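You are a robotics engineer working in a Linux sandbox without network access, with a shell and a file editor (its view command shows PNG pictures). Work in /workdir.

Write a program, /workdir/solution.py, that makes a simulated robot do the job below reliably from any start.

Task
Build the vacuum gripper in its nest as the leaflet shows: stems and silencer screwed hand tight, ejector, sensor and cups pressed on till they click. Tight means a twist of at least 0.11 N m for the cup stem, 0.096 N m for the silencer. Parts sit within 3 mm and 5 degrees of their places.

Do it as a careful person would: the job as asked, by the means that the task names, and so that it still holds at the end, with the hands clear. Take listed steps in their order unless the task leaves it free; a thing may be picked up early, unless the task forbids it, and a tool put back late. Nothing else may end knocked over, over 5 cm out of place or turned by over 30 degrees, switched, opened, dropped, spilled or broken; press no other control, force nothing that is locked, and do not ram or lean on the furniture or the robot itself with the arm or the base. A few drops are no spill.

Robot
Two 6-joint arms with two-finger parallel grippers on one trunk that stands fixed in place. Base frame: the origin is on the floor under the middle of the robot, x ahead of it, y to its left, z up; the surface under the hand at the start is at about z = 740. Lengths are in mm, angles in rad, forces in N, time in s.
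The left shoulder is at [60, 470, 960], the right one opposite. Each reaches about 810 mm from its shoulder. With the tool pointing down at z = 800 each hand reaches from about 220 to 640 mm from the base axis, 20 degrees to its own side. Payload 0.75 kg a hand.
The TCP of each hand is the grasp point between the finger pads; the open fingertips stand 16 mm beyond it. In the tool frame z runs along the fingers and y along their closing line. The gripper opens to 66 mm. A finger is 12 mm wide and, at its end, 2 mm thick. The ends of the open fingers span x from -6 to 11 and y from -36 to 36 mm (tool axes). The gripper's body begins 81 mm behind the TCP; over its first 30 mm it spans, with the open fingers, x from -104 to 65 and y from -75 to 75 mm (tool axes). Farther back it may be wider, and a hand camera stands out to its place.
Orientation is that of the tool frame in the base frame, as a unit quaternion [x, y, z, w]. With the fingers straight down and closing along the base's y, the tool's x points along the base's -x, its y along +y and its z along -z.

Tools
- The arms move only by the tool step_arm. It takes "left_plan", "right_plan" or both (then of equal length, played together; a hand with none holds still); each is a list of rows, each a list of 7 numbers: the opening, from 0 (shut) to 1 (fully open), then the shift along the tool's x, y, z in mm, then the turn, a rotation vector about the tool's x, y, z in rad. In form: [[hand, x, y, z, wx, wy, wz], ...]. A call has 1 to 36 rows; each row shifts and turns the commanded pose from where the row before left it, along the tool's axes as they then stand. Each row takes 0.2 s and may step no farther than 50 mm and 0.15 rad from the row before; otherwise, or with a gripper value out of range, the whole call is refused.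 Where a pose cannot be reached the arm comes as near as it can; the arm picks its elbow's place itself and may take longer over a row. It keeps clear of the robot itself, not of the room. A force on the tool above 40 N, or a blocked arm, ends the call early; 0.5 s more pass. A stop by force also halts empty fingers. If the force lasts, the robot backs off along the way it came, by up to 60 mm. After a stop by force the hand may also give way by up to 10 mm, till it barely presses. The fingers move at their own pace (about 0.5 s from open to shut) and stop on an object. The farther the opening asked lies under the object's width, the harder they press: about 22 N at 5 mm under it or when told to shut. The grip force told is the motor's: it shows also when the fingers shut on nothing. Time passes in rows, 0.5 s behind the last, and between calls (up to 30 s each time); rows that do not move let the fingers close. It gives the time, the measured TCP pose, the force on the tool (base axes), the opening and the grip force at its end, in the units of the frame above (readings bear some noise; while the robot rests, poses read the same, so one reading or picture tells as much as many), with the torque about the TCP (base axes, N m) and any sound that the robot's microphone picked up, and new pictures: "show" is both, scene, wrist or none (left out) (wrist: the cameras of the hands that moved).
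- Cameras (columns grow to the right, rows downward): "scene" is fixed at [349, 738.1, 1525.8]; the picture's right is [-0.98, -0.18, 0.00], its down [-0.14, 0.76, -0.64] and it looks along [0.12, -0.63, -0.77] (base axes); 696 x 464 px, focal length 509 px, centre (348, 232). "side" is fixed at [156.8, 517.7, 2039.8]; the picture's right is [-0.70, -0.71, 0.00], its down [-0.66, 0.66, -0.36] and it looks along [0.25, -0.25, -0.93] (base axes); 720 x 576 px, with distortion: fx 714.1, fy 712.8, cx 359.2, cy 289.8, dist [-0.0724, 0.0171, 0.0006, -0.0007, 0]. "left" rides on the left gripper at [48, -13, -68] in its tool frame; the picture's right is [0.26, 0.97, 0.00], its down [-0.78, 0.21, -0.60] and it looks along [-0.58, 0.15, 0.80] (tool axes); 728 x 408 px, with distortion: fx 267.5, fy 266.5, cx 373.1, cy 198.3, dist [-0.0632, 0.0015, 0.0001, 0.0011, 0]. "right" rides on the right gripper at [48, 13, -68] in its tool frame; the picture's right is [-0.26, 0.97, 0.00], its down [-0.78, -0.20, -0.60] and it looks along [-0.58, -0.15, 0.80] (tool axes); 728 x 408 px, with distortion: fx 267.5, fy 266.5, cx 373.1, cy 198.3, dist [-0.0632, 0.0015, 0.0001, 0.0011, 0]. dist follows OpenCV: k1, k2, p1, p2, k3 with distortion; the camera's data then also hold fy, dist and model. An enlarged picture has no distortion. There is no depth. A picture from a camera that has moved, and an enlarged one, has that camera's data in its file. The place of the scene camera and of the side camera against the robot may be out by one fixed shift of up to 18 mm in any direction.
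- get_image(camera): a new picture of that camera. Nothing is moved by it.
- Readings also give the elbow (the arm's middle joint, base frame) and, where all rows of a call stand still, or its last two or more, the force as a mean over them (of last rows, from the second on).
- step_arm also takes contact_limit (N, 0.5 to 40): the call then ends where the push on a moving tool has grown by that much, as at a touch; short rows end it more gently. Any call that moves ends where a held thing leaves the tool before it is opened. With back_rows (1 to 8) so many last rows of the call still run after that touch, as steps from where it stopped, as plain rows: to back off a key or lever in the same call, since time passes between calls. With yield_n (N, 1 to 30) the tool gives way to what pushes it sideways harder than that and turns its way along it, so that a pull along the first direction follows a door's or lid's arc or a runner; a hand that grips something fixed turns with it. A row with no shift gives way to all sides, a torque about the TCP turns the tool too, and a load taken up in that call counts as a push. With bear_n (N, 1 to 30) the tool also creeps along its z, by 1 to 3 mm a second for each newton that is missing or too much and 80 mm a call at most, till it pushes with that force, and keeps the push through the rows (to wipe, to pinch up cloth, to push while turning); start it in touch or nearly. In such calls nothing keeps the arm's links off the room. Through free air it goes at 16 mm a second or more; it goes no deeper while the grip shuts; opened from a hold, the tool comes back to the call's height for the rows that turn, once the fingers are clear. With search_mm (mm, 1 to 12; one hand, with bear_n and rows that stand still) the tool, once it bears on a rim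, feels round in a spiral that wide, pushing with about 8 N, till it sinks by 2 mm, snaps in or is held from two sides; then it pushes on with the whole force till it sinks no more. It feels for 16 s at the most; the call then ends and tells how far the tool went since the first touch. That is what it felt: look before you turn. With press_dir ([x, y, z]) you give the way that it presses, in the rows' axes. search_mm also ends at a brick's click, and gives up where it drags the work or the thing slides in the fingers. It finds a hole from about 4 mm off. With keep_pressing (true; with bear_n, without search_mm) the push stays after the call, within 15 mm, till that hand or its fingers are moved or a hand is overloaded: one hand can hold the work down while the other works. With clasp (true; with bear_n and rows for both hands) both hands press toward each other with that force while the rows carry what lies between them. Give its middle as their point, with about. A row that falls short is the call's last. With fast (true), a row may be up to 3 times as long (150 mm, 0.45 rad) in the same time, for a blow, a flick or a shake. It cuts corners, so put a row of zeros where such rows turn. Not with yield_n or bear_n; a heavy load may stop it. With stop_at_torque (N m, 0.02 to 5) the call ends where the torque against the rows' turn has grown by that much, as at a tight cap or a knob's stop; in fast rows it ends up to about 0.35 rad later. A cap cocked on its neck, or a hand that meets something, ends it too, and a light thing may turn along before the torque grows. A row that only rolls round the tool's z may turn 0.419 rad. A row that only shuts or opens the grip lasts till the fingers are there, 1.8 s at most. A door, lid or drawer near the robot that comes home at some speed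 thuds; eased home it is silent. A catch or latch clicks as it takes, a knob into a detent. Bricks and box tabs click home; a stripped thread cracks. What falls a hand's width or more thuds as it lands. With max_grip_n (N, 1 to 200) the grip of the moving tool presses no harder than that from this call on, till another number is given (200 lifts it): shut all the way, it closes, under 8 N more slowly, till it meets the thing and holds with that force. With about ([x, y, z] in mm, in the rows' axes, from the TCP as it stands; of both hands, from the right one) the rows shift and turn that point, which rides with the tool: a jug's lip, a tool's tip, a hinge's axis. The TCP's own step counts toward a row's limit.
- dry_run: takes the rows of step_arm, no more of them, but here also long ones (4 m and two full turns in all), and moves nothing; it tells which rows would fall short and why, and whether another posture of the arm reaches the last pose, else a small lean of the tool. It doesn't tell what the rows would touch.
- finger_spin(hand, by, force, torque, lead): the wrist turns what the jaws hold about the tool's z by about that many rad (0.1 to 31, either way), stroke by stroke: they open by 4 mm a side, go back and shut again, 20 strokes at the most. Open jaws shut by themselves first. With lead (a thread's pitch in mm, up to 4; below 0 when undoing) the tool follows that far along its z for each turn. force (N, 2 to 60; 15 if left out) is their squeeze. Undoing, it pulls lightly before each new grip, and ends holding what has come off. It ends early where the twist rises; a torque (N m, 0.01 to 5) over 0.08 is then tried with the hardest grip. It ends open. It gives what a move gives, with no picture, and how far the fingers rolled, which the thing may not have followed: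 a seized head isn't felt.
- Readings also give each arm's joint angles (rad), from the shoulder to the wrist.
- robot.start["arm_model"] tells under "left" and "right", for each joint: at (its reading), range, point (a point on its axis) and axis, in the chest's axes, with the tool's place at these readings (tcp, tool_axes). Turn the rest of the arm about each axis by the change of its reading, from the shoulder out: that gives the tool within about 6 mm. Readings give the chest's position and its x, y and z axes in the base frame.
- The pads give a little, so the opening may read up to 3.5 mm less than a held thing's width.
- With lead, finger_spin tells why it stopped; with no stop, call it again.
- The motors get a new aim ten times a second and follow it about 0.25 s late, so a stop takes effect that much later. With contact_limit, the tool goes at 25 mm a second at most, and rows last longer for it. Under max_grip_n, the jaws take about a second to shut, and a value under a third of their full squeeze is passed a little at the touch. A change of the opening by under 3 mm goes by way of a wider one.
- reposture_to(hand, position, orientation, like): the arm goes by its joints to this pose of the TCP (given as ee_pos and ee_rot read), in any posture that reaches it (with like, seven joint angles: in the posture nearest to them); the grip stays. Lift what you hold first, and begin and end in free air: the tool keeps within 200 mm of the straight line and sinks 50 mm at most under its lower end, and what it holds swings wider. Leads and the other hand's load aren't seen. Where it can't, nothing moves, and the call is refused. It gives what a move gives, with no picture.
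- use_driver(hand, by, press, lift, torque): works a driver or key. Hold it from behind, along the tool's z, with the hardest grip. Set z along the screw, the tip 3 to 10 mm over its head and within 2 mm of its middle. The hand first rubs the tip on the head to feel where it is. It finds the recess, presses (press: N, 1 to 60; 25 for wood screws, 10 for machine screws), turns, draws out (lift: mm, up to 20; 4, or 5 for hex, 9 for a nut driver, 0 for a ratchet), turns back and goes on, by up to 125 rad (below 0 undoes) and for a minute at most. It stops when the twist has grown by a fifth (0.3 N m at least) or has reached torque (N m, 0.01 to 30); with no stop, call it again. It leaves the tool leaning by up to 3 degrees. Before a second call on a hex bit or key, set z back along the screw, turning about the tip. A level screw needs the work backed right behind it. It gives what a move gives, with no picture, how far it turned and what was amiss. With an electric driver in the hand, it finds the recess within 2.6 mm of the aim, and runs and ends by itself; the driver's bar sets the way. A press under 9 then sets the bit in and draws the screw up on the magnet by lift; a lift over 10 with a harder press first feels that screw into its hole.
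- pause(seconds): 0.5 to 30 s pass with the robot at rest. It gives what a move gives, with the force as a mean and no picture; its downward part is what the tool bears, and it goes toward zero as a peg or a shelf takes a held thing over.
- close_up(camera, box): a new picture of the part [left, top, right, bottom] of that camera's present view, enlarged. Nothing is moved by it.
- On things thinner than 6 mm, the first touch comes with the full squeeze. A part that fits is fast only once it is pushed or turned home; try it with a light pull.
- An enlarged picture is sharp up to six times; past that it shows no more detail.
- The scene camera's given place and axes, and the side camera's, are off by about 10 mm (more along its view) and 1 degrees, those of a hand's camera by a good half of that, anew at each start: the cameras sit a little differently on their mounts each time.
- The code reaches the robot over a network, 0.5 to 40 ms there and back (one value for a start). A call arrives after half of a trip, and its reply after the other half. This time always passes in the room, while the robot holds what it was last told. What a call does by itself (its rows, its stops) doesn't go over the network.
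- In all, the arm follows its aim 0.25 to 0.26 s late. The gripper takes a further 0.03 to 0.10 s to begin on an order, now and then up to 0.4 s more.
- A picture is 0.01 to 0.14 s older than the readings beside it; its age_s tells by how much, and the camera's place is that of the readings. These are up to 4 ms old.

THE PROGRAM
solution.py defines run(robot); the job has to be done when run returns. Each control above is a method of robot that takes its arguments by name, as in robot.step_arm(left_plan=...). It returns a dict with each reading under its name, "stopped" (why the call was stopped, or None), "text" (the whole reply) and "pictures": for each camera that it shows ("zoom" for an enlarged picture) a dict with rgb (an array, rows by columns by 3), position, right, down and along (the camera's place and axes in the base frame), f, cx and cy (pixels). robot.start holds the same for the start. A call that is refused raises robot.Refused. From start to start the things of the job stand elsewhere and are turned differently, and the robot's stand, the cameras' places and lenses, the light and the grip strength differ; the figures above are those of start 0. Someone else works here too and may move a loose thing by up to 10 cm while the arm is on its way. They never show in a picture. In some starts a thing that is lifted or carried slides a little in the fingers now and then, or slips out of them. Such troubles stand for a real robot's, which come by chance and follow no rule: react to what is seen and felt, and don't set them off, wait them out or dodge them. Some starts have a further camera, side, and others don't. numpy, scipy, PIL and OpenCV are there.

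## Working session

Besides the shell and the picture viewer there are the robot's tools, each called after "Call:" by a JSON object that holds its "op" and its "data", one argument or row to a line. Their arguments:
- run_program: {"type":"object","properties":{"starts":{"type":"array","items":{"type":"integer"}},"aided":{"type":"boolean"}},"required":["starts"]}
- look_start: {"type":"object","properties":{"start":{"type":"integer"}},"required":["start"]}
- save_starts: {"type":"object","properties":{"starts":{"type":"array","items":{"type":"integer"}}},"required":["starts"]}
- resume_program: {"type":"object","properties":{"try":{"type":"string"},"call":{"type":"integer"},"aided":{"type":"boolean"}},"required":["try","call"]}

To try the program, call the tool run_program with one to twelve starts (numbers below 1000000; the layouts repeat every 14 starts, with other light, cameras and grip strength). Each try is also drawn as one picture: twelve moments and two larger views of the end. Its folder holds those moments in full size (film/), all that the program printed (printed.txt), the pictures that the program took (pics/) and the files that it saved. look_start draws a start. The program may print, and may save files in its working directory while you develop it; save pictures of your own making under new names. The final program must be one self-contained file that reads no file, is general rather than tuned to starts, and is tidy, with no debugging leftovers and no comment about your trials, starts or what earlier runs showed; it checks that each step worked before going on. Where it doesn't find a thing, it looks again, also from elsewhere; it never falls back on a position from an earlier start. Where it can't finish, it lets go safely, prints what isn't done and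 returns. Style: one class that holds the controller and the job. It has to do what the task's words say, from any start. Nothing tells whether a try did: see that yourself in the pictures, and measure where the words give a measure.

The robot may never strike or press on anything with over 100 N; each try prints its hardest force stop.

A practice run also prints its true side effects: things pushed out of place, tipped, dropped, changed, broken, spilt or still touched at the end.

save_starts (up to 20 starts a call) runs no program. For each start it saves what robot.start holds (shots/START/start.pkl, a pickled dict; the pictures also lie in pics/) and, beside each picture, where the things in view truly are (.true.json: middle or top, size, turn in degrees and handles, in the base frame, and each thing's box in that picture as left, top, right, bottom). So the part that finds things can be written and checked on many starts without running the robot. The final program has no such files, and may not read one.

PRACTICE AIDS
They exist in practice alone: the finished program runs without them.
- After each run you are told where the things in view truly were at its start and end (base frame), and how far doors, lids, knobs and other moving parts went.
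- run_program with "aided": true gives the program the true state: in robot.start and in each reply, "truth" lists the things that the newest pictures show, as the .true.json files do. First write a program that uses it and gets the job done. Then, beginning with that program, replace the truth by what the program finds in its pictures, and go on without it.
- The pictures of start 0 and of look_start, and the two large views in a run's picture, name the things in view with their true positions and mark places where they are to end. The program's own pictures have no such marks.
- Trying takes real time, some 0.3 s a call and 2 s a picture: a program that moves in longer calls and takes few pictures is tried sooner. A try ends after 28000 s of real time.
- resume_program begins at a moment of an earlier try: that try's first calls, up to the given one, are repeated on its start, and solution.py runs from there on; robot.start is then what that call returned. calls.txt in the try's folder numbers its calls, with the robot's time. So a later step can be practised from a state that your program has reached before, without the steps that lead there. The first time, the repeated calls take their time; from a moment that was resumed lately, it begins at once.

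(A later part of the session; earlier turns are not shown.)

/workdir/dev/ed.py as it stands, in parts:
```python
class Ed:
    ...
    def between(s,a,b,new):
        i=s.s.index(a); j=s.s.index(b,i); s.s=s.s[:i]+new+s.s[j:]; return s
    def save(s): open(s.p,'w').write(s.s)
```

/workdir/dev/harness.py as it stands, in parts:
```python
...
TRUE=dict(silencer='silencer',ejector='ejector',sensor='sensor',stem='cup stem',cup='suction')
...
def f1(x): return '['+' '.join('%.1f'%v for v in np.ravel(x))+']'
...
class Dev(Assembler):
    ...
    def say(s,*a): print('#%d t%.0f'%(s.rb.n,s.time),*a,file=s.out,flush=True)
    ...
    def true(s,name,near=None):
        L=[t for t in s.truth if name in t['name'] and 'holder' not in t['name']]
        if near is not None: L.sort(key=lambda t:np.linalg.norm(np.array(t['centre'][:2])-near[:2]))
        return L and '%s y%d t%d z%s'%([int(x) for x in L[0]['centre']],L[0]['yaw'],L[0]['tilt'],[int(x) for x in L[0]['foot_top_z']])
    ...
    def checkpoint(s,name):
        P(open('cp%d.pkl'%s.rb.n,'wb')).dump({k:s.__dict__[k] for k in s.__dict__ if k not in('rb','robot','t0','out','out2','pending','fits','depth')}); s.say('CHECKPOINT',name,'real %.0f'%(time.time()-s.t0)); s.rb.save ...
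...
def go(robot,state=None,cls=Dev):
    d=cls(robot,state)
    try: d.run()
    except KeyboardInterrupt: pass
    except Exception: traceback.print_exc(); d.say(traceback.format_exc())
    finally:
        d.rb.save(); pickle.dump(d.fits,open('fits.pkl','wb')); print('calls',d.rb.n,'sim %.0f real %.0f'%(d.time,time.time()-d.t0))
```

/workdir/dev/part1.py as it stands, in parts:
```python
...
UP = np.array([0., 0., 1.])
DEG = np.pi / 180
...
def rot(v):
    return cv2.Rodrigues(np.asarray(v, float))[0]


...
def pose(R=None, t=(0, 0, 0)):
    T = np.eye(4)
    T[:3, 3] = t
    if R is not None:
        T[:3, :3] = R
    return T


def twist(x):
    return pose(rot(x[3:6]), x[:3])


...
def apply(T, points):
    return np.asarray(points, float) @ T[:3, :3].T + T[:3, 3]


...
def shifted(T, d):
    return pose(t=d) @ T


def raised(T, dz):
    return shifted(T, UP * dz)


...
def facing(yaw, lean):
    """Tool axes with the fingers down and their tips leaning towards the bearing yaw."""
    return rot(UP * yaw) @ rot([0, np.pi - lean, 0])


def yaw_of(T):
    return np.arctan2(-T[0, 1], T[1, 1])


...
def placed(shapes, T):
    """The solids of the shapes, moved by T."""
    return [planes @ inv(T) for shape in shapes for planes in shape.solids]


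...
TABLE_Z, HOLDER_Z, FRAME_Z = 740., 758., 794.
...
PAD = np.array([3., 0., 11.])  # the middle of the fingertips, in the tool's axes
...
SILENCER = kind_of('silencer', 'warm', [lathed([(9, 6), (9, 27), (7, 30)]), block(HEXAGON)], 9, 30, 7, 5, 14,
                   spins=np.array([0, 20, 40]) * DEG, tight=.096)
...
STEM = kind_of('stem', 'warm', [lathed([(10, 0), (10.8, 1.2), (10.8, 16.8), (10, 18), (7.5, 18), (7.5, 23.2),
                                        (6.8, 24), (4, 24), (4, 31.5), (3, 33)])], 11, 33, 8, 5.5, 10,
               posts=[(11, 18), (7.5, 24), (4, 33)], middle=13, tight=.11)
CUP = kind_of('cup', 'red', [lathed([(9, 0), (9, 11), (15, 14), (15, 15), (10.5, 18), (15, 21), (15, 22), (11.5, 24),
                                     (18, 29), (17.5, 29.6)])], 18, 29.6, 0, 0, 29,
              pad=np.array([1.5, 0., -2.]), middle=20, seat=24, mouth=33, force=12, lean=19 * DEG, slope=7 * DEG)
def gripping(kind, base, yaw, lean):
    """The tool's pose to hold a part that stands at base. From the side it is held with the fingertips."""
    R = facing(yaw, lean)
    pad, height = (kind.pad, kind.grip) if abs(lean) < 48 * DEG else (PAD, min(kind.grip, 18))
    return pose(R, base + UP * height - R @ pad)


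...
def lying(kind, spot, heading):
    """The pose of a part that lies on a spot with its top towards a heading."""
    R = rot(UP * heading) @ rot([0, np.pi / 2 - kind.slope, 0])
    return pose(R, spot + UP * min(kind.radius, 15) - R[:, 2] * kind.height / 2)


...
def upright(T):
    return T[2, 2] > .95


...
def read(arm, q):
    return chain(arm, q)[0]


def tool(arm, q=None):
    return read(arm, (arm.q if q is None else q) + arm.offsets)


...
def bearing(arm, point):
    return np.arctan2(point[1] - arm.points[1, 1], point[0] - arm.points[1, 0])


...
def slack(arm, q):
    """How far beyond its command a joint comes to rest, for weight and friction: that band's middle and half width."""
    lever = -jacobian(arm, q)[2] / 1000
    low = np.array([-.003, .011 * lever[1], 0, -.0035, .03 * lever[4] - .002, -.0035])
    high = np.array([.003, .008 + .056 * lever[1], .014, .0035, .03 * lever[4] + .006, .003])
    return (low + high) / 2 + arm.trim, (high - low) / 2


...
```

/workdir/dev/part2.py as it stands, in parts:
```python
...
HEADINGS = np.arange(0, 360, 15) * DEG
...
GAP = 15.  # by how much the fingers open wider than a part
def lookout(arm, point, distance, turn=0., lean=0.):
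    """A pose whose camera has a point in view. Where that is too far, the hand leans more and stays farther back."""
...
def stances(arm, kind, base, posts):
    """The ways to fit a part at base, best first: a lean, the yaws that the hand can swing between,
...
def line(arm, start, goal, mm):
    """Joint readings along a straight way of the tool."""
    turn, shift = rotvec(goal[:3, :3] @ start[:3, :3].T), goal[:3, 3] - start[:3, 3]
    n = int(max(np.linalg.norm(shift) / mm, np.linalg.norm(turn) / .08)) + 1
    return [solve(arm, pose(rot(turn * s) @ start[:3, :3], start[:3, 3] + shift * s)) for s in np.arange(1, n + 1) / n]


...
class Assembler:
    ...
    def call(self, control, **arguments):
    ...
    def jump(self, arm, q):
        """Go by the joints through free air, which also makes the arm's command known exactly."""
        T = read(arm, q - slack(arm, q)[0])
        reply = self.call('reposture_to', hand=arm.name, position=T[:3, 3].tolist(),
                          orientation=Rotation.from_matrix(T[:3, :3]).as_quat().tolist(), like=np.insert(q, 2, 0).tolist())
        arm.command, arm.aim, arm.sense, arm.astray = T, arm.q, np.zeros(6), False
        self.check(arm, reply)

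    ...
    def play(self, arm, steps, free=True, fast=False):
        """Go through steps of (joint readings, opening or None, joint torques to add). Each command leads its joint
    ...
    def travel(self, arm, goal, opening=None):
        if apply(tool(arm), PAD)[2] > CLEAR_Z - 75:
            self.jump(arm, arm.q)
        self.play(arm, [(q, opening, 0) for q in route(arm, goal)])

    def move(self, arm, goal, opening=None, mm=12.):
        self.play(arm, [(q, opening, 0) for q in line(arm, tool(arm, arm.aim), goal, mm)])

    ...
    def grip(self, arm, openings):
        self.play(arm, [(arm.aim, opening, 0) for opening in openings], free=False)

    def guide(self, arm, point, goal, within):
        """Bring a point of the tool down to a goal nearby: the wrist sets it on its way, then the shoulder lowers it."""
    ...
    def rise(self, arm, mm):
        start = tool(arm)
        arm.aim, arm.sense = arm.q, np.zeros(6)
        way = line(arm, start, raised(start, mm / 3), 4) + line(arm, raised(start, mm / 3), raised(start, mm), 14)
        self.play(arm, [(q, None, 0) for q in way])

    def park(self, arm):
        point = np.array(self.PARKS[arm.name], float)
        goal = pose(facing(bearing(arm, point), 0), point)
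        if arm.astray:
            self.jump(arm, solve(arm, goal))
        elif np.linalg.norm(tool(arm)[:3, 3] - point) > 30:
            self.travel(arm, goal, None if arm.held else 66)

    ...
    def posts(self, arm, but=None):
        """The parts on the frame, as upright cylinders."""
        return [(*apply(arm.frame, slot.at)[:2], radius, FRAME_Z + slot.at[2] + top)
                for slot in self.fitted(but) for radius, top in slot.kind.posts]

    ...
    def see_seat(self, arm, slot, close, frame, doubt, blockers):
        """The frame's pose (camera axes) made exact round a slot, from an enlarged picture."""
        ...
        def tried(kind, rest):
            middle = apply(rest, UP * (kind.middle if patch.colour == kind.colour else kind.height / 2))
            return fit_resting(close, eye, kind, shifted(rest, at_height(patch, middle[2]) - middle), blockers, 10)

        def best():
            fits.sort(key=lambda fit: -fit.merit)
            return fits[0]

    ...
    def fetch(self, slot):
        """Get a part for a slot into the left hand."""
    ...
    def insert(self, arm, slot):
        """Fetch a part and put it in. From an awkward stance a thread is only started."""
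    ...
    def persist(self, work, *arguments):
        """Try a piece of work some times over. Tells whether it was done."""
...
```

```bash
cd /workdir; cat dev/harness.py dev/e_drop.py dev/build.sh dev/short.sh dev/ed.py dev/dbg.py; sed -n 385,394p dev/part1.py; nproc; free -g
```

```text
"""development: logging, overlays and checkpoints round the final program"""
import sys,pickle,time,traceback,io,os; sys.path.insert(0,'/workdir/dev')
import final
from dbg import *
from rec import Rec
KINDS=dict(silencer=SILENCER,ejector=EJECTOR,sensor=SENSOR,stem=STEM,cup=CUP)
TRUE=dict(silencer='silencer',ejector='ejector',sensor='sensor',stem='cup stem',cup='suction')
class P(pickle.Pickler):
    def persistent_id(s,o): return next((k for k,v in KINDS.items() if v is o),None)
class U(pickle.Unpickler):
    def persistent_load(s,k): return KINDS[k]
def f1(x): return '['+' '.join('%.1f'%v for v in np.ravel(x))+']'
def rs(kind,T): return f1(apply(T,UP*(kind.height-kind.spigot)/2))+' tilt %.0f head %.0f'%(np.arccos(np.clip(T[2,2],-1,1))/DEG,np.arctan2(T[1,2],T[0,2])/DEG)
class Dev(Assembler):
    until=None; TRIES=4
    def __init__(s,robot,state=None):
        s.rb=Rec(robot,'log'); s.t0=time.time(); s.truth=[]; s.time=0; s.out=open('dev.txt','w'); s.out2=open('moves.txt','w'); s.fits=[]; s.depth=0
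        if state:
            s.__dict__.update(U(open(state,'rb')).load()); s.robot=s.rb
        else: super().__init__(s.rb)
        raw=final.fit_pose
        def logged(view,shapes,guess,doubt,blockers=(),step=.7,colour=None,reach=0.):
            f=raw(view,shapes,guess,doubt,blockers,step,colour,reach); f.args=(view,shapes,guess,doubt,blockers); s.pending.append(f); return f
        s.pending=[]; final.fit_pose=logged
    def say(s,*a): print('#%d t%.0f'%(s.rb.n,s.time),*a,file=s.out,flush=True)
    def call(s,c,**kw):
        r=super().call(c,**kw)
        if r.get('truth'): s.truth=r['truth']
        s.time=r.get('time',s.time)
        if r.get('heard') or r.get('stopped'): s.say('   !!',c,r.get('heard'),r.get('stopped'))
        extra=[l for l in r['text'].split('\n') if 'short' in l or 'reach' in l]
        if extra: s.say('   ??',extra)
        return r
    def true(s,name,near=None):
        L=[t for t in s.truth if name in t['name'] and 'holder' not in t['name']]
        if near is not None: L.sort(key=lambda t:np.linalg.norm(np.array(t['centre'][:2])-near[:2]))
        return L and '%s y%d t%d z%s'%([int(x) for x in L[0]['centre']],L[0]['yaw'],L[0]['tilt'],[int(x) for x in L[0]['foot_top_z']])
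    def overlay(s,name,key=lambda f:f.merit):
        F,s.pending=s.pending,[]
        if not F: return ''
        groups={}
        for f in F: groups.setdefault((id(f.args[0]),next((k for k,v in KINDS.items() if v.shapes is f.args[1] or v.whole is f.args[1]),'frame')),[]).append(f)
        ims={}; txt=[]
        for (v,k),G in groups.items():
            f=max(G,key=key) if k!='frame' else max(G,key=lambda f:f.count*f.share**2); view=f.args[0]
            ims[v]=draw(view,f.args[1],f.T,ims.get(v),blockers=f.args[4],col=(0,255,255) if k!='frame' else (255,0,255))
            txt.append('%s:%.2f/%.2f/%d'%(k[:4],f.score if f.merit else f.share,f.merit,f.count))
            s.fits.append(dict(n=s.rb.n,name=name,kind=k,cx=view.centre[0],guess=f.args[2],doubt=f.args[3],blockers=f.args[4],T=f.T,score=f.score,merit=f.merit))
        for j,im in enumerate(ims.values()): cv2.imwrite('o%04d_%s%s.jpg'%(s.rb.n,name,j or ''),im)
        return ' '.join(txt)
    def checkpoint(s,name):
        P(open('cp%d.pkl'%s.rb.n,'wb')).dump({k:s.__dict__[k] for k in s.__dict__ if k not in('rb','robot','t0','out','out2','pending','fits','depth')}); s.say('CHECKPOINT',name,'real %.0f'%(time.time()-s.t0)); s.rb.save()
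    def jump(s,arm,q):
        old=arm.command; q0=arm.q; t=s.time; super().jump(arm,q)
        if old is not None: print('#%d'%s.rb.n,'jump',arm.name,'%.1fs'%(s.time-t),'lag',f1((q0-solve(arm,old)-arm.offsets)*1e3),'moved',f1((arm.q-q0)*1e3),'trim',f1(arm.trim*1e3),file=s.out2,flush=True)
    def play(s,arm,steps,free=True,fast=False):
        q0=arm.q; super().play(arm,steps,free,fast); print('#%d'%s.rb.n,sys._getframe(1).f_code.co_name[:6],sys._getframe(2).f_code.co_name[:6],len(steps),'want',f1((steps[-1][0]-q0)*1e3),'miss',f1((arm.q-steps[-1][0])*1e3),'tcp',f1(tool(arm)[:3,3]-tool(arm,steps[-1][0])[:3,3]),file=s.out2,flush=True)
    def see_fingers(s,arm,view):
        f=super().see_fingers(arm,view); s.say(' fingers',s.overlay('fingers'),f and f1(d6(inv(f.T)@inv(arm.drawn_mount)))); return f
    def calibrate(s,arm,near):
        s.say('senses',[f.count for f in s.pending]); s.pending=[]
        V=super().calibrate(arm,near); s.say('calibrated',arm.name,s.overlay('calib'),f1(arm.offsets/DEG),f1(d6(arm.frame)),s.true('frame')); return V
    def identify(s,arm,kind,patch):
        b=super().identify(arm,kind,patch); s.say(' identify',arm.name,kind.name,f1(patch.at),s.overlay('id'),b is not None and rs(kind,b),s.true(TRUE[kind.name],patch.at)); return b
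    def take(s,arm,part,goal):
        H=inv(goal)@part.rest
        s.say(' take',arm.name,'own %.0f lean %.0f turn %.0f'%(np.arctan2(-H[0,2],-H[2,2])/DEG,np.arctan2(-goal[2,0],-goal[2,2])/DEG,((yaw_of(goal)-bearing(arm,part.at))/DEG+180)%360-180))
        try: super().take(arm,part,goal)
        finally: s.say(' taken w',arm.width,s.overlay('take'),arm.held and f1(np.r_[arm.held.T[:3,3]-H[:3,3],np.cross(H[:3,2],arm.held.T[:3,2])/DEG]),arm.held and f1(arm.held.rest[:3,3]-part.rest[:3,3]),s.true(TRUE[part.kind.name],part.at))
    def set_down(s,arm):
        h=arm.held; super().set_down(arm); s.say(' set down',rs(h.kind,h.rest),s.overlay('set'))
    def put_aside(s,arm,part,lean):
        t=time.time(); s.say(' put aside',arm.name); ok=super().put_aside(arm,part,lean); s.say(' put aside ->',ok); return ok
    def find(s,arm,kind,point,skipped):
        p=super().find(arm,kind,point,skipped)
        if p is None: s.say(' nothing at',arm.name,f1(point[:2]))
        return p
    def level(s):
        old=s.left.frame
        try: super().level()
        finally:
            F=s.pending and camera(s.left)@s.pending[-1].T; s.say(' level',s.overlay('level'),len(F) and f1(d6(inv(old)@F)),s.true('frame'))
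    def recover(s):
        s.say('recover'); super().recover()
    def check(s,arm,reply):
        try: super().check(arm,reply)
        except RuntimeError as e: s.say('   check:',e,f1(apply(tool(arm),PAD))); raise
    def see_mouth(s,arm,slot,frame=None):
        H=arm.held.T
        try: F=super().see_mouth(arm,slot,frame)
        finally: txt=s.overlay('mouth')
        X=inv(F)@tool(arm)@arm.held.T; k=slot.kind
        s.say('  mouth',txt,'tip',f1(apply(X,-UP*k.spigot)-[*slot.at[:2],k.mouth]),'tilt',f1(X[:2,2]/DEG),'dH',f1(apply(arm.held.T,-UP*k.spigot)-apply(H,-UP*k.spigot)),'dF',f1(apply(F,slot.at)-apply(arm.frame if frame is None else frame,slot.at)),'ft %.1f'%(tilt_of(F)/DEG),s.true(TRUE[k.name],apply(F,slot.at))); return F
    def guide(s,arm,point,goal,within):
        n=s.rb.n; m0=apply(tool(arm),point)-goal; super().guide(arm,point,goal,within)
        if within<.9: s.say('  guide',f1(m0),'->',f1(apply(tool(arm),point)-goal),'in',s.rb.n-n)
    def screw(s,arm,slot,way,most):
        n=s.rb.n
        try: ok=super().screw(arm,slot,way,most); return ok
        finally: s.say('  screw %.2f turns'%(slot.turned/TURN),' '.join('%d'%round(e['r']['left_torque'][2]*100) for e in s.rb._log if e['n']>n and 'left_torque' in e['r'] and e['r']['left_gripper_width']<2*slot.kind.radius+2))
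    def press(s,arm,point,most,travel):
        n=s.rb.n; z=apply(tool(arm),point); ok=super().press(arm,point,most,travel); s.say('  press',most,ok,s.rb.n-n,f1(apply(tool(arm),point)-z),s.rb._log[-1]['r'].get('left_ft_force')); return ok
    def see_slot(s,arm,slot):
        try: super().see_slot(arm,slot)
        finally: txt=s.overlay('height')
        s.say('  height',slot.filled,'%.2f'%slot.height,txt,s.true(TRUE[slot.kind.name],slot.seat),'frame',s.true('frame'))
    def engage(s,arm,slot,w):
        b=bearing(arm,apply(arm.frame,slot.at)); s.checkpoint('held'); s.say(' engage lean %.0f'%(w.lean/DEG),f1((np.array([w.low,w.yaw,w.high])-b)/DEG)); super().engage(arm,slot,w)
    def fit(s,slot):
        if s.until is not None and [x is slot for x in s.slots].index(True)>=s.until: raise KeyboardInterrupt
        s.checkpoint('%s %s'%(slot.kind.name,slot.at[:2]))
        try: super().fit(slot)
        except RuntimeError as e: s.say('TROUBLE',e); raise
def go(robot,state=None,cls=Dev):
    d=cls(robot,state)
    try: d.run()
    except KeyboardInterrupt: pass
    except Exception: traceback.print_exc(); d.say(traceback.format_exc())
    finally:
        d.rb.save(); pickle.dump(d.fits,open('fits.pkl','wb')); print('calls',d.rb.n,'sim %.0f real %.0f'%(d.time,time.time()-d.t0))
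from harness import *
class Drop(Dev):
    """drops each listed slot's part once, in the normal flow"""
    PLAN={1:('holder',(14,6),0),2:('frame',(10,-20),0),3:('table',(400,250),.5),4:('holder',(-16,3),0),7:('table',(400,20),1.0),8:('table',(380,-10),-1)}
    SKIP=(5,6,9,10)
    def engage(s,arm,slot,way):
        k=[x is slot for x in s.slots].index(True)
        if k in s.PLAN and not getattr(slot,'dropped',0):
            slot.dropped=1; where,xy,tilt=s.PLAN[k]; T=tool(arm)
            if where=='holder': goal=shifted(T,(*xy,0))
            else:
                p=np.array([*xy,890.]) if where=='table' else apply(arm.frame,(*xy,80)); lean=np.arctan2(-arm.held.T[0,2],-arm.held.T[2,2])
                R=facing(bearing(arm,p)+(1.2 if tilt else 0),lean+tilt*.9); goal=pose(R,p-R@PAD)
            (s.move if where=='holder' else s.travel)(arm,goal)
            arm.held=None; s.grip(arm,[66]*5); s.clue=apply(tool(arm),PAD); s.say('DROPPED',slot.kind.name,f1(s.clue)); raise RuntimeError('dropped')
        super().engage(arm,slot,way)
    def run(s):
        if not s.slots: s.persist(s.survey)
        for k,slot in enumerate(s.slots):
            for key,v in dict(height=None,fast=False,turned=0,twists=[]).items(): vars(slot).setdefault(key,v)
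            if k not in s.SKIP and not slot.done and not s.persist(s.fit,slot):
                s.say('GAVE UP'); s.persist(s.finish)
        s.persist(s.level); s.persist(s.finish)
#!/bin/bash
cd /workdir; cat dev/part1.py dev/part2.py > dev/final.py; python3 -c "import sys; sys.path.insert(0,'dev'); import final"
#!/bin/bash
# compact view of a run's dev.txt
sed -E 's/ dH \[[^]]*\]//; s/ frame \[.*\] y(-?[0-9]+) t([0-9]+) z.*/ F y\1 t\2/; s/ z\[[^]]*\]//; s/(fram|sile|ejec|sens|stem|cup):([0-9.]+)\/[0-9.]+\/([0-9]+)/\1:\2/g' "$@"
class Ed:
    def __init__(s,p): s.p='/workdir/dev/'+p; s.s=open(s.p).read()
    def __call__(s,a,b,n=1):
        c=s.s.count(a); assert c>=1 and (n==0 or c==n),(c,a); s.s=s.s.replace(a,b); return s
    def between(s,a,b,new):
        i=s.s.index(a); j=s.s.index(b,i); s.s=s.s[:i]+new+s.s[j:]; return s
    def save(s): open(s.p,'w').write(s.s)
"""development: overlays and old logs with the new library"""
import pickle,glob,json,sys,time; sys.path.insert(0,'/workdir/dev')
from final import *
from mont import mont
np.set_printoptions(precision=2,suppress=True,linewidth=220)
def d6(T): x=untwist(T); return np.r_[x[:3],x[3:]/DEG]
def draw(v,shapes,T,im=None,col=(0,255,255),k=1,blockers=()):
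    if im is None: im=cv2.resize(v.rgb.astype(np.uint8)[...,::-1],None,fx=k,fy=k,interpolation=cv2.INTER_CUBIC)
    P=apply(T,outline(shapes,inv(T)[:3,3],1.)[0])
    for u in project(v,P[in_sight(v,P,blockers)]): cv2.circle(im,tuple(np.round((u+.5)*k-.5).astype(int)),0,col,-1)
    return im
def pics(run):
    L=pickle.load(open(f'/workdir/runs/{run}/log.pkl','rb')); F=[(f,json.load(open(f))) for f in sorted(glob.glob(f'/workdir/runs/{run}/pics/*.json'),key=lambda f:int(f.split('/')[-1].split('_')[0])) if 'true' not in f]
    j=0
    for e in L:
        e['views']={}
        for c,p in (e['r'].get('pictures') or {}).items():
            for k in range(j,len(F)):
                f,d=F[k]
                if f.endswith(c+'.json') and np.allclose(d['position'],p['position'],atol=.11) and abs(d['cx']-p['cx'])<.1:
                    q=dict(p); q['rgb']=cv2.imread(f[:-4]+'png')[...,::-1]; e['views'][c]=view_of(q); e['file']=f; j=k+(e['call']!='start'); break
    return L
def old_arm(path,name='left'):
    o=pickle.load(open(path,'rb')); a=arm_of(name,pickle.load(open('/workdir/shots/0/start.pkl','rb'))); b=o[name]
    for k in('home','points','axes','rest','offsets','mount','frame'): setattr(a,k,getattr(b,k))
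    return a,o
        for size in (1, .7, .5, .35, .25, .17, .1):
            blurred = gaussian_filter1d(strength, size * pixels * .5, axis=1)
            tries = np.vstack([best, best[chance.integers(30, size=1000)] + size * chance.normal(size=(1000, 6)) @ moves.T])
            at = np.einsum('ij,jk', np.float32(2 * tries), np.ascontiguousarray(J.T, np.float32)) - np.float32(2 * s[0])
            merit = cv2.remap(blurred, at, rows, cv2.INTER_NEAREST, borderMode=cv2.BORDER_REPLICATE).mean(1)
            merit = merit - .01 * (((fit.x + tries) / doubt) ** 2).sum(1)
            best = tries[np.unique(-merit, return_index=True)[1].take(range(30), mode='clip')]
        fit.merit = merit.max()
        shift(best[0])

2
               total        used        free      shared  buff/cache   available
Mem:               3           0           3           0           0           3
Swap:              0           0           0
```

```bash
cd /workdir; bash dev/short.sh runs/033_start2/dev.txt | grep -E "CHECKPOINT|TROUBLE|DROPPED|height|GAVE|put aside|level" | tail -42 | cut -c1-200; ls runs/033_start2 | grep height | tail; ls runs/030_start1 | grep cp; head -c 600 runs/030_start1/calls.txt; wc -l runs/030_start1/calls.txt; ls runs/030_start1/pics | grep -c png
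```

```text
#663 t1117 CHECKPOINT stem [-49. -78.] real 1720
#680 t1136 DROPPED stem [388.4 358.8 823.3]
#680 t1136 TROUBLE dropped
#682 t1140 CHECKPOINT stem [-49. -78.] real 1753
#685 t1143  level fram:0.96 [0.8 -0.3 0.2 -0.1 -0.1 -0.1] [524, 150, 771] y-90 t0
#689 t1146   height False -1.58 fram:0.99 fram:0.69 stem:0.06 [573, 72, 807] y65 t0 F y-90 t0
#703 t1163 CHECKPOINT held real 1789
#755 t1252   height True 0.39 fram:0.98 fram:0.70 stem:0.72 [475, 72, 807] y-161 t0 F y-90 t0
#755 t1252 CHECKPOINT cup [ 49. -78.] real 1930
#762 t1260  put aside right
#790 t1292  put aside -> True
#808 t1318 DROPPED cup [398.7 18.7 889.3]
#808 t1318 TROUBLE dropped
#808 t1318 CHECKPOINT cup [ 49. -78.] real 2025
#811 t1324  level fram:1.00 [0.7 -0.4 0.4 -0.1 0.1 -0.3] [524, 150, 771] y-90 t0
#815 t1327 TROUBLE the frame is not seen
#815 t1327 CHECKPOINT cup [ 49. -78.] real 2038
#818 t1330  level fram:0.99 [0.7 -0.2 0.3 -0.1 0.1 -0.3] [524, 150, 771] y-90 t0
#822 t1333 TROUBLE the frame is not seen
#822 t1333 CHECKPOINT cup [ 49. -78.] real 2048
#825 t1336  level fram:0.94 [0.5 -0.4 0.3 -0.1 -0.0 -0.3] [524, 150, 771] y-90 t0
#829 t1339 TROUBLE the frame is not seen
#829 t1339 GAVE UP
#831 t1342 CHECKPOINT cup [-49. -78.] real 2061
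#835 t1346  put aside left
#835 t1346  put aside -> False
#841 t1353  put aside right
#870 t1386  put aside -> True
#888 t1409 DROPPED cup [358.4 14.2 876.7]
#888 t1409 TROUBLE dropped
#888 t1409 CHECKPOINT cup [-49. -78.] real 2159
#891 t1412  level fram:1.00 [0.8 -0.5 0.3 -0.2 0.1 -0.3] [524, 150, 771] y-90 t0
#895 t1415   height False 2.32 fram:0.99 fram:0.71 cup:0.12 [503, 41, 755] y-164 t180 F y-90 t0
#899 t1418  put aside left
#899 t1418  put aside -> False
#905 t1426  put aside right
#905 t1426  put aside -> False
#917 t1443  put aside right
#956 t1483  put aside -> True
#973 t1502 CHECKPOINT held real 2300
#1007 t1530   height True -0.61 fram:0.90 fram:0.68 cup:0.72 [476, 71, 833] y-67 t0 F y-89 t0
#1010 t1532  level fram:0.94 [0.0 -0.1 0.3 -0.1 0.3 0.8] [524, 150, 771] y-89 t0
o0815_height.jpg
o0815_height1.jpg
o0822_height.jpg
o0822_height1.jpg
o0829_height.jpg
o0829_height1.jpg
o0895_height.jpg
o0895_height1.jpg
o1007_height.jpg
o1007_height1.jpg
cp1037.pkl
cp105.pkl
cp1118.pkl
cp131.pkl
cp160.pkl
cp173.pkl
cp268.pkl
cp284.pkl
cp34.pkl
cp357.pkl
cp372.pkl
cp418.pkl
cp431.pkl
cp478.pkl
cp488.pkl
cp499.pkl
cp51.pkl
cp510.pkl
cp528.pkl
cp541.pkl
cp599.pkl
cp660.pkl
cp692.pkl
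cp735.pkl
cp757.pkl
cp802.pkl
cp826.pkl
cp873.pkl
cp957.pkl
1 0.8 s reposture_to
2 1.6 s reposture_to
3 2.3 s reposture_to
4 4.5 s step_arm
5 5.2 s reposture_to
6 6.7 s step_arm
7 7.5 s reposture_to
8 9.8 s step_arm
9 9.9 s get_image
10 10.0 s close_up
11 11.8 s reposture_to
12 14.1 s step_arm
13 14.2 s get_image
14 15.0 s reposture_to
15 18.7 s step_arm
16 18.7 s get_image
17 19.7 s reposture_to
18 22.1 s step_arm
19 22.1 s get_image
20 23.4 s reposture_to
21 26.0 s step_arm
22 26.7 s reposture_to
23 29.2 s step_arm
24 29.3 s get_image
25 29.4 s close_up
26 31.0 s reposture_to
27 33.0 s step_arm
28 33.0 s get_image
29 34.0 s reposture_to
30 37.2 s ste1200 runs/030_start1/calls.txt
280
```

```bash
cd /workdir; bash dev/short.sh runs/030_start1/dev.txt | grep -E "CHECKPOINT|TROUBLE|put aside|set down|!!" | cut -c1-160; cat dev/rec.py
```

```text
#34 t40 CHECKPOINT silencer [0. 0.] real 61
#51 t61 CHECKPOINT held real 99
#105 t158 CHECKPOINT ejector [ 0. 43.] real 266
#131 t185 CHECKPOINT held real 304
#151 t206    !! step_arm snap None
#160 t217 CHECKPOINT sensor [  0. -43.] real 361
#173 t232 CHECKPOINT held real 384
#259 t301    !! step_arm snap None
#268 t312 CHECKPOINT stem [ 49. -78.] real 547
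#284 t332 CHECKPOINT held real 577
#357 t487 CHECKPOINT stem [-49. -78.] real 863
#372 t502 CHECKPOINT held real 889
#418 t591 CHECKPOINT stem [49. 78.] real 1055
#431 t606 CHECKPOINT held real 1086
#475 t689    !! step_arm None stopped in row 4 (left hand): the held thing left the tool; the commanded pose is now the measured one
#475 t689 TROUBLE the left arm stopped: stopped in row 4 (left hand): the held thing left the tool; the commanded pose is now the measured one
#478 t694 CHECKPOINT stem [49. 78.] real 1246
#486 t707 TROUBLE the stem is not in the fingers
#488 t710 CHECKPOINT stem [49. 78.] real 1271
#496 t724    !! step_arm None stopped in row 4 (left hand): the held thing left the tool; the commanded pose is now the measured one
#496 t724 TROUBLE the left arm stopped: stopped in row 4 (left hand): the held thing left the tool; the commanded pose is now the measured one
#499 t729 CHECKPOINT stem [49. 78.] real 1295
#507 t742    !! step_arm None stopped in row 4 (left hand): the held thing left the tool; the commanded pose is now the measured one
#507 t742 TROUBLE the left arm stopped: stopped in row 4 (left hand): the held thing left the tool; the commanded pose is now the measured one
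#510 t747 CHECKPOINT stem [49. 78.] real 1319
#528 t773 CHECKPOINT stem [-49.  78.] real 1363
#541 t787 CHECKPOINT held real 1390
#599 t885 CHECKPOINT cup [ 49. -78.] real 1556
#637 t928  set down [380.0 0.0 740.0] cup:0.80
#660 t951 CHECKPOINT held real 1666
#684 t973    !! step_arm snap None
#692 t980 CHECKPOINT cup [-49. -78.] real 1729
#719 t1016  set down [380.0 0.0 740.0] cup:0.80
#735 t1034 CHECKPOINT held real 1816
#750 t1049    !! step_arm snap None
#757 t1056 CHECKPOINT cup [49. 78.] real 1867
#785 t1092  set down [380.0 0.0 740.0] cup:0.81
#802 t1112 CHECKPOINT held real 1957
#819 t1128    !! step_arm snap None
#826 t1136 CHECKPOINT cup [-49.  78.] real 2013
#863 t1179  set down [380.0 0.0 740.0] cup:0.84
#871 t1189 TROUBLE the cup is no longer there
#873 t1194 CHECKPOINT cup [-49.  78.] real 2102
#957 t1276 TROUBLE no cup is found within reach
#957 t1276 CHECKPOINT cup [-49.  78.] real 2239
#1037 t1355 TROUBLE no cup is found within reach
#1037 t1355 CHECKPOINT cup [-49.  78.] real 2358
#1118 t1435 TROUBLE no cup is found within reach
#1118 t1435 CHECKPOINT cup [-49.  78.] real 2495
#1198 t1514 TROUBLE no cup is found within reach
"""Development only: wraps the robot and records every call."""
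import pickle, os, time, copy, numpy as np, cv2
class Rec:
    def __init__(self, robot, name):
        self._r=robot; self.start=robot.start; self.Refused=robot.Refused
        self._log=[]; self._name=name; self.n=0
        self._add('start',{},robot.start)
    def _add(self,name,kw,r):
        q={k:v for k,v in r.items() if k!='pictures'}
        q['pictures']={c:{k:v for k,v in p.items() if k!='rgb'} for c,p in (r.get('pictures') or {}).items()}
        self._log.append(dict(n=self.n,call=name,kw=copy.deepcopy(kw),r=q))
    def note(self,**kw):
        self._log.append(dict(n=self.n,call='note',kw=copy.deepcopy(kw),r={}))
    def __getattr__(self,name):
        f=getattr(self._r,name)
        def g(**kw):
            self.n+=1
            try: r=f(**kw)
            except self.Refused as e:
                self._log.append(dict(n=self.n,call=name,kw=kw,r={'refused':str(e)})); raise
            self._add(name,kw,r); return r
        return g
    def save(self):
        pickle.dump(self._log,open(self._name+'.pkl','wb'))
```

```bash
cd /workdir; python3 - <<'E'
import cv2,numpy as np
ims=[cv2.imread('runs/033_start2/'+f) for f in ('o0815_height.jpg','o0815_height1.jpg','o0895_height1.jpg')]
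ims=[cv2.resize(i,(int(i.shape[1]*420/i.shape[0]),420)) for i in ims]
cv2.imwrite('view/m.png',np.hstack(ims))
E
ls runs/030_start1/pics | awk -F_ '$1>0' | grep png | sort -n | sed -n 195,225p | tr '\n' ' '; sed -n '/^#86[0-9]/,/^#88[0-9]/p' runs/030_start1/dev.txt | cut -c1-200 | head
```

```text
1042_right.png 1043_zoom.png 1048_left.png 1049_zoom.png 1055_right.png 1058_right.png 1063_left.png 1068_right.png 1069_zoom.png 1074_left.png 1075_zoom.png 1078_left.png 1081_left.png 1084_left.png 1087_left.png 1092_right.png 1093_zoom.png 1094_zoom.png 1097_right.png 1098_zoom.png 1099_zoom.png 1102_right.png 1103_zoom.png 1104_zoom.png 1107_right.png 1108_zoom.png 1109_zoom.png 1112_right.png 1113_zoom.png 1118_left.png 1123_right.png #860 t1174   press 1.5 True 0 [0.0 0.0 0.0] [1.6, -0.8, -1.5]
#863 t1179  set down [380.0 0.0 740.0] cup:0.84/3.08/517
#868 t1185  identify left cup [395.8 13.1 778.0] cup:0.75/3.25/321 [398.7 10.1 740.5] [384, 1, 755] y-117 t0 z[740, 769]
#868 t1185  take left lean 20 turn 0
#871 t1189  taken w 55.9 cup:0.11/0.53/55 None None [416, 25, 755] y-119 t4 z[739, 772]
#871 t1189 TROUBLE the cup is no longer there
#873 t1194 CHECKPOINT cup [-49.  78.] real 2102
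#879 t1201  identify right cup [438.0 26.9 778.0] cup:0.22/0.79/126 False [435, 40, 755] y-68 t83 z[730, 780]
#880 t1201  identify right cup [835.4 234.7 778.0] cup:0.28/2.01/196 False [574, 227, 833] y-59 t0 z[818, 848]
```

View /workdir/view/m.png

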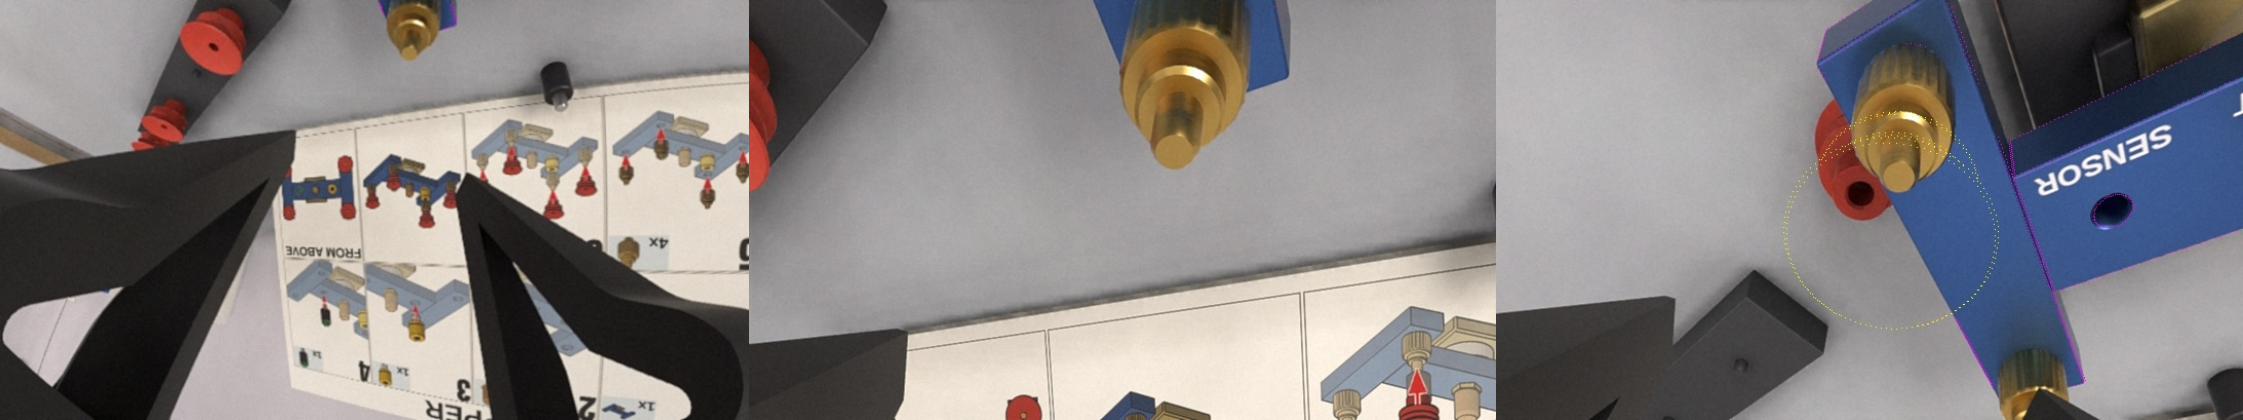

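```bash
cd /workdir; for r in runs/02[6-9]* runs/03*; do echo $r; grep -h " screw " $r/dev.txt 2>/dev/null | cut -c1-260; done; cat runs/030_start1/printed.txt | tail -20; ls runs/030_start1 | grep -v -E "^o[0-9]|^cp"
```

```text
runs/026_start0
#92 t140   screw 4.31 turns 12 8 1 2 0 4 1 0 1 2 5 3 11 16 17
#317 t489   screw 6.59 turns 5 8 2 6 5 4 3 9 6 4 5 3 6 7 7 9 0 10 9 20 6 18 5 24 11 18 7 19 11 19 8 17 12 22 15 19 9 21
#334 t510   screw 6.86 turns 18 22
runs/026_start7
#103 t194   screw 4.19 turns 6 6 0 4 9 2 2 6 7 8 5 0 1 1 6 4 8 16 17
#478 t675   screw 3.81 turns 2 7 4 10 8 8 0 5 4 5 2 2 2 4 -1 7 0 2 6 6 5 2 3 5 4 3 3 6 7 8 2 3 3 5 8 3 6 6 1 3 4 5 8 2 5 0 5 5 3 6 5 0 5 0 3 8 6 6 6 1 4 10 7 1 3 5 12 31 33
runs/027_start0
runs/028_start0
runs/029_start0
runs/030_start1
#96 t145   screw 4.17 turns 3 -3 1 0 4 6 4 3 4 3 4 0 25 23
#348 t474   screw 4.31 turns 12 10 11 7 9 9 9 1 9 9 6 10 8 0 8 0 8 1 15 14 41 12 42
#409 t576   screw 4.17 turns 5 4 4 5 6 7 6 2 3 2 2 4 26 26
#475 t689   screw 4.31 turns 4 3 8 7 3 6 7 1 4 7 9 5 29 13 10 -2
#486 t707   screw 4.58 turns 30 -3
#496 t724   screw 4.72 turns 27 -3
#507 t742   screw 4.86 turns 30 -5
#519 t761   screw 5.28 turns 15 31 29
#590 t871   screw 4.17 turns 9 1 -2 1 7 9 2 -2 -1 -1 1 -4 26 31
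runs/031_start2
runs/032_start5
runs/033_start2
#71 t186   screw 0.09 turns 20
#107 t267   screw 4.53 turns 8 4 7 4 4 4 1 8 5 2 1 1 0 4 12 9 11 21 9 14
#613 t992   screw 0.04 turns 13
#656 t1110   screw 3.96 turns 8 9 10 8 7 8 6 9 9 11 8 11 5 5 9 5 3 10 1 23
#748 t1244   screw 4.28 turns 4 4 4 10 5 5 3 1 4 0 5 4 -3 4 21 13 21
Trouble: the left arm stopped: stopped in row 4 (left hand): the held thing left the tool; the commanded pose is now the measured one
Trouble: the stem is not in the fingers
Trouble: the left arm stopped: stopped in row 4 (left hand): the held thing left the tool; the commanded pose is now the measured one
Trouble: the left arm stopped: stopped in row 4 (left hand): the held thing left the tool; the commanded pose is now the measured one
Trouble: the cup is no longer there
Trouble: no cup is found within reach
Trouble: no cup is found within reach
Trouble: no cup is found within reach
Trouble: no cup is found within reach
Not fitted: cup
calls 1200 sim 1520 real 2647
calls.txt
dev.txt
film
film.png
fits.pkl
log.pkl
moves.txt
pics
printed.txt
solution.py
```

```bash
cd /workdir/dev; cp part1.py part1_v33.py; cp part2.py part2_v33.py; python3 - <<'E'
from ed import Ed
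e=Ed('part2.py')
e.between("        fits = [tried(other, pose(t=UP * (HOLDER_Z + 1)))","            if not upright(best().rest):",
'''        def on_end(z):
            return [tried(kind, pose(t=UP * (z + kind.spigot))), tried(kind, pose(rot([np.pi, 0, 0]), UP * (z + kind.height)))]

        fits = [tried(other, pose(t=UP * (HOLDER_Z + 1))) for other in ((STEM, SILENCER) if kind.tight else [kind])]
        fits += on_end(TABLE_Z)
        if best().score < .62:
            fits += on_end(HOLDER_Z) + on_end(FRAME_Z) + [tried(kind, lying(kind, UP * TABLE_Z, way)) for way in HEADINGS]
''')
e("            if not upright(best().rest):","            if not on_its_end(best().rest):")
e("if upright(part.rest) and part.rest[2, 3] > HOLDER_Z - 5:","if upright(part.rest) and abs(part.rest[2, 3] - HOLDER_Z) < 6:")
e("if abs(rest[2, 2]) > .95 else [T]","if on_its_end(rest) else [T]")
e('''        way = slot.ways[0]
        self.park(self.right)
        self.travel(arm, raised(gripping(slot.kind, apply(arm.frame, slot.at), way.yaw, way.lean), 45), 56)
''','''        """Look at a slot from just above where its part is gripped; for a cup, from where the frame shows below it."""
        way, seat = slot.ways[0], apply(arm.frame, slot.at)
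        goal = raised(gripping(slot.kind, seat, way.yaw, way.lean), 45)
        self.park(self.right)
        self.travel(arm, lookout(arm, seat, 175, self.variety, 20 * DEG) if slot.kind is CUP else goal, 56)
''')
e("        frame = self.see_seat(arm, slot, close, frame, 2, placed(kind.hull, frame @ pose(t=slot.at)))\n",
  "        with suppress(RuntimeError):\n            frame = self.see_seat(arm, slot, close, frame, 2, placed(kind.hull, frame @ pose(t=slot.at)))\n")
e("np.array([*point[:2], HOLDER_Z]), 290))","np.array([*point[:2], HOLDER_Z]), 290, self.variety))")
e("        self.clue = None  # where the part now wanted was last seen or felt\n",
  "        self.clue = None  # where the part now wanted was last seen or felt\n        self.variety = 0.  # how far the hand is turned to look: another angle at each try\n")
e("""        for attempt in range(self.TRIES):
            try:
""","""        for attempt in range(self.TRIES):
            self.variety = (0, 0, 35, -35)[attempt % 4] * DEG
            try:
""")
e.save()
e=Ed('part1.py')
e("from types import","from contextlib import suppress\nfrom types import")
e("    if abs(axis[2]) > .95:","    if on_its_end(T):")
e("def upright(T):","def on_its_end(T):\n    return abs(T[2, 2]) > .95\n\n\ndef upright(T):")
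e.save()
E
bash build.sh
cat > e_cup.py <<'E'
from harness import *
class Cup(Dev):
    def screw(s,arm,slot,way,most):
        ok=super().screw(arm,slot,way,most)
        if ok:
            kind=slot.kind; arm.held=None
            for limit in (.08,.11,.14,.17,.21,.26):
                yaw=(way.low+way.high)/2+.35
                s.play(arm,[(arm.aim,2*kind.radius+GAP,0)]*2+[(q,None,0) for q in line(arm,tool(arm,arm.aim),gripping(kind,slot.seat+UP,yaw,way.lean),8)])
                s.grip(arm,[0,0,0]); t0=arm.twist
                rows=[[0.,0,0,0,0,0,.06]]*10
                r=s.call('step_arm',left_plan=rows,stop_at_torque=limit,show='wrist')
                s.say('  twisttest',limit,'before %.2f after %.2f'%(t0,arm.twist),'F',r['left_finger_force'],r['stopped'],s.true(TRUE[kind.name],slot.seat))
                sag=np.maximum(np.subtract(*slack(arm,arm.q)),0)
                if r['stopped']: arm.command=read(arm,arm.q)
                else:
                    for row in rows: arm.command=arm.command@twist(np.array(row[1:]))
                arm.aim,arm.sense=arm.q,np.zeros(6)
                s.grip(arm,[2*kind.radius+GAP]*2); s.rise(arm,30); s.jump(arm,arm.q); s.move(arm,gripping(kind,slot.seat+UP,yaw_of(tool(arm)),way.lean),mm=6)
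        return ok
    def set_down(s,arm):
        spot=arm.held.rest[:3,3].copy(); super().set_down(arm)
        if s.knock:
            a=s.knock.pop(0); d=np.array([np.cos(a),np.sin(a),0]); R=facing(bearing(arm,spot),0)
            s.travel(arm,pose(R,spot-45*d+UP*26-R@PAD),0); s.guide(arm,PAD,spot-45*d+UP*28,1.5)
            s.move(arm,shifted(tool(arm,arm.aim),50*d),mm=10); s.rise(arm,60); s.say('KNOCKED')
    def drop(s,xy,tilt,z):
        arm=s.left; p=np.array([*xy,z]); lean=np.arctan2(-arm.held.T[0,2],-arm.held.T[2,2])
        R=facing(bearing(arm,p)+1.2,lean+tilt*.9); s.travel(arm,pose(R,p-R@PAD))
        arm.held=None; s.grip(arm,[66]*5); s.clue=apply(tool(arm),PAD); s.say('DROPPED',f1(s.clue))
    def get(s,slot):
        s.checkpoint('get')
        try: s.fetch(slot)
        except RuntimeError as e: s.say('TROUBLE',e); raise
    def run(s):
        s.knock=[]
        if not s.slots: s.persist(s.survey)
        for k in (0,6):
            if not s.slots[k].done: s.persist(s.fit,s.slots[k])
        s.TRIES=2
        slot=s.slots[10]; slot.ways=stances(s.left,CUP,apply(s.left.frame,slot.at),s.posts(s.left,slot))
        s.knock=[.5]
        if s.persist(s.get,slot): s.drop((340,0),-1,890.)
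        if s.persist(s.get,slot): s.drop((340,-30),-1,830.)
        s.persist(s.fit,slot); s.persist(s.finish)
E
cat > ../solution.py <<'E'
import sys; sys.path.insert(0,'/workdir/dev')
import harness, e_cup
def run(robot): harness.go(robot,cls=e_cup.Cup)
E
cd ..; python3 -c "import solution"
```

```text
(no output)
```

Call:
{"op": "run_program", "data": {
  "starts": [2],
  "aided": true
}}

```text
start 2: the program ran to its end; ended at 676 s after 504 calls; force stops 0; side effects: none; picture: runs/034_start2/film.png
truly, at the start (base frame, mm): silencer middle [584.0, 340.0, 770.0], turned -113.0 degrees; ejector cartridge middle [605.0, 390.0, 764.0], turned -113.0 degrees; vacuum sensor middle [563.0, 291.0, 766.0], turned -113.0 degrees; cup stem middle [434.0, 440.0, 771.0], turned -109.0 degrees; cup stem middle [419.0, 394.0, 771.0], turned -109.0 degrees; cup stem middle [404.0, 349.0, 771.0], turned -109.0 degrees; cup stem middle [389.0, 303.0, 771.0], turned -109.0 degrees; suction cup middle [555.0, -52.0, 773.0], turned -74.0 degrees; suction cup middle [573.0, -115.0, 773.0], turned -74.0 degrees; suction cup middle [591.0, -179.0, 773.0], turned -74.0 degrees; suction cup middle [609.0, -242.0, 773.0], turned -74.0 degrees; stem holder middle [411.0, 372.0, 749.0], turned -109.0 degrees; gripper frame middle [524.0, 150.0, 771.0], turned -90.0 degrees; cup holder middle [582.0, -147.0, 752.0], turned -74.0 degrees; fittings holder middle [584.0, 340.0, 749.0], turned -113.0 degrees
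truly, at the end (base frame, mm): silencer middle [524.0, 150.0, 806.0], turned 156.0 degrees; ejector cartridge middle [605.0, 390.0, 764.0], turned -113.0 degrees; vacuum sensor middle [562.0, 291.0, 766.0], turned -113.0 degrees; cup stem middle [434.0, 440.0, 771.0], turned -109.0 degrees; cup stem middle [419.0, 395.0, 771.0], turned -109.0 degrees; cup stem middle [477.0, 229.0, 807.0], turned -81.0 degrees; cup stem middle [310.0, 305.0, 751.0], turned 111.0 degrees; suction cup middle [477.0, 229.0, 833.0], turned -33.0 degrees; suction cup middle [480.0, 34.0, 754.0], turned -50.0 degrees; suction cup middle [592.0, -179.0, 773.0], turned -75.0 degrees; suction cup middle [609.0, -242.0, 773.0], turned -75.0 degrees; stem holder middle [412.0, 372.0, 749.0], turned -109.0 degrees; fittings holder middle [583.0, 341.0, 749.0], turned -113.0 degrees; gripper frame middle [524.0, 150.0, 771.0], turned -91.0 degrees; cup holder middle [583.0, -147.0, 752.0], turned -75.0 degrees
Trouble: the left arm stopped: the stem has left the fingers
calls 504 sim 676 real 1017
```

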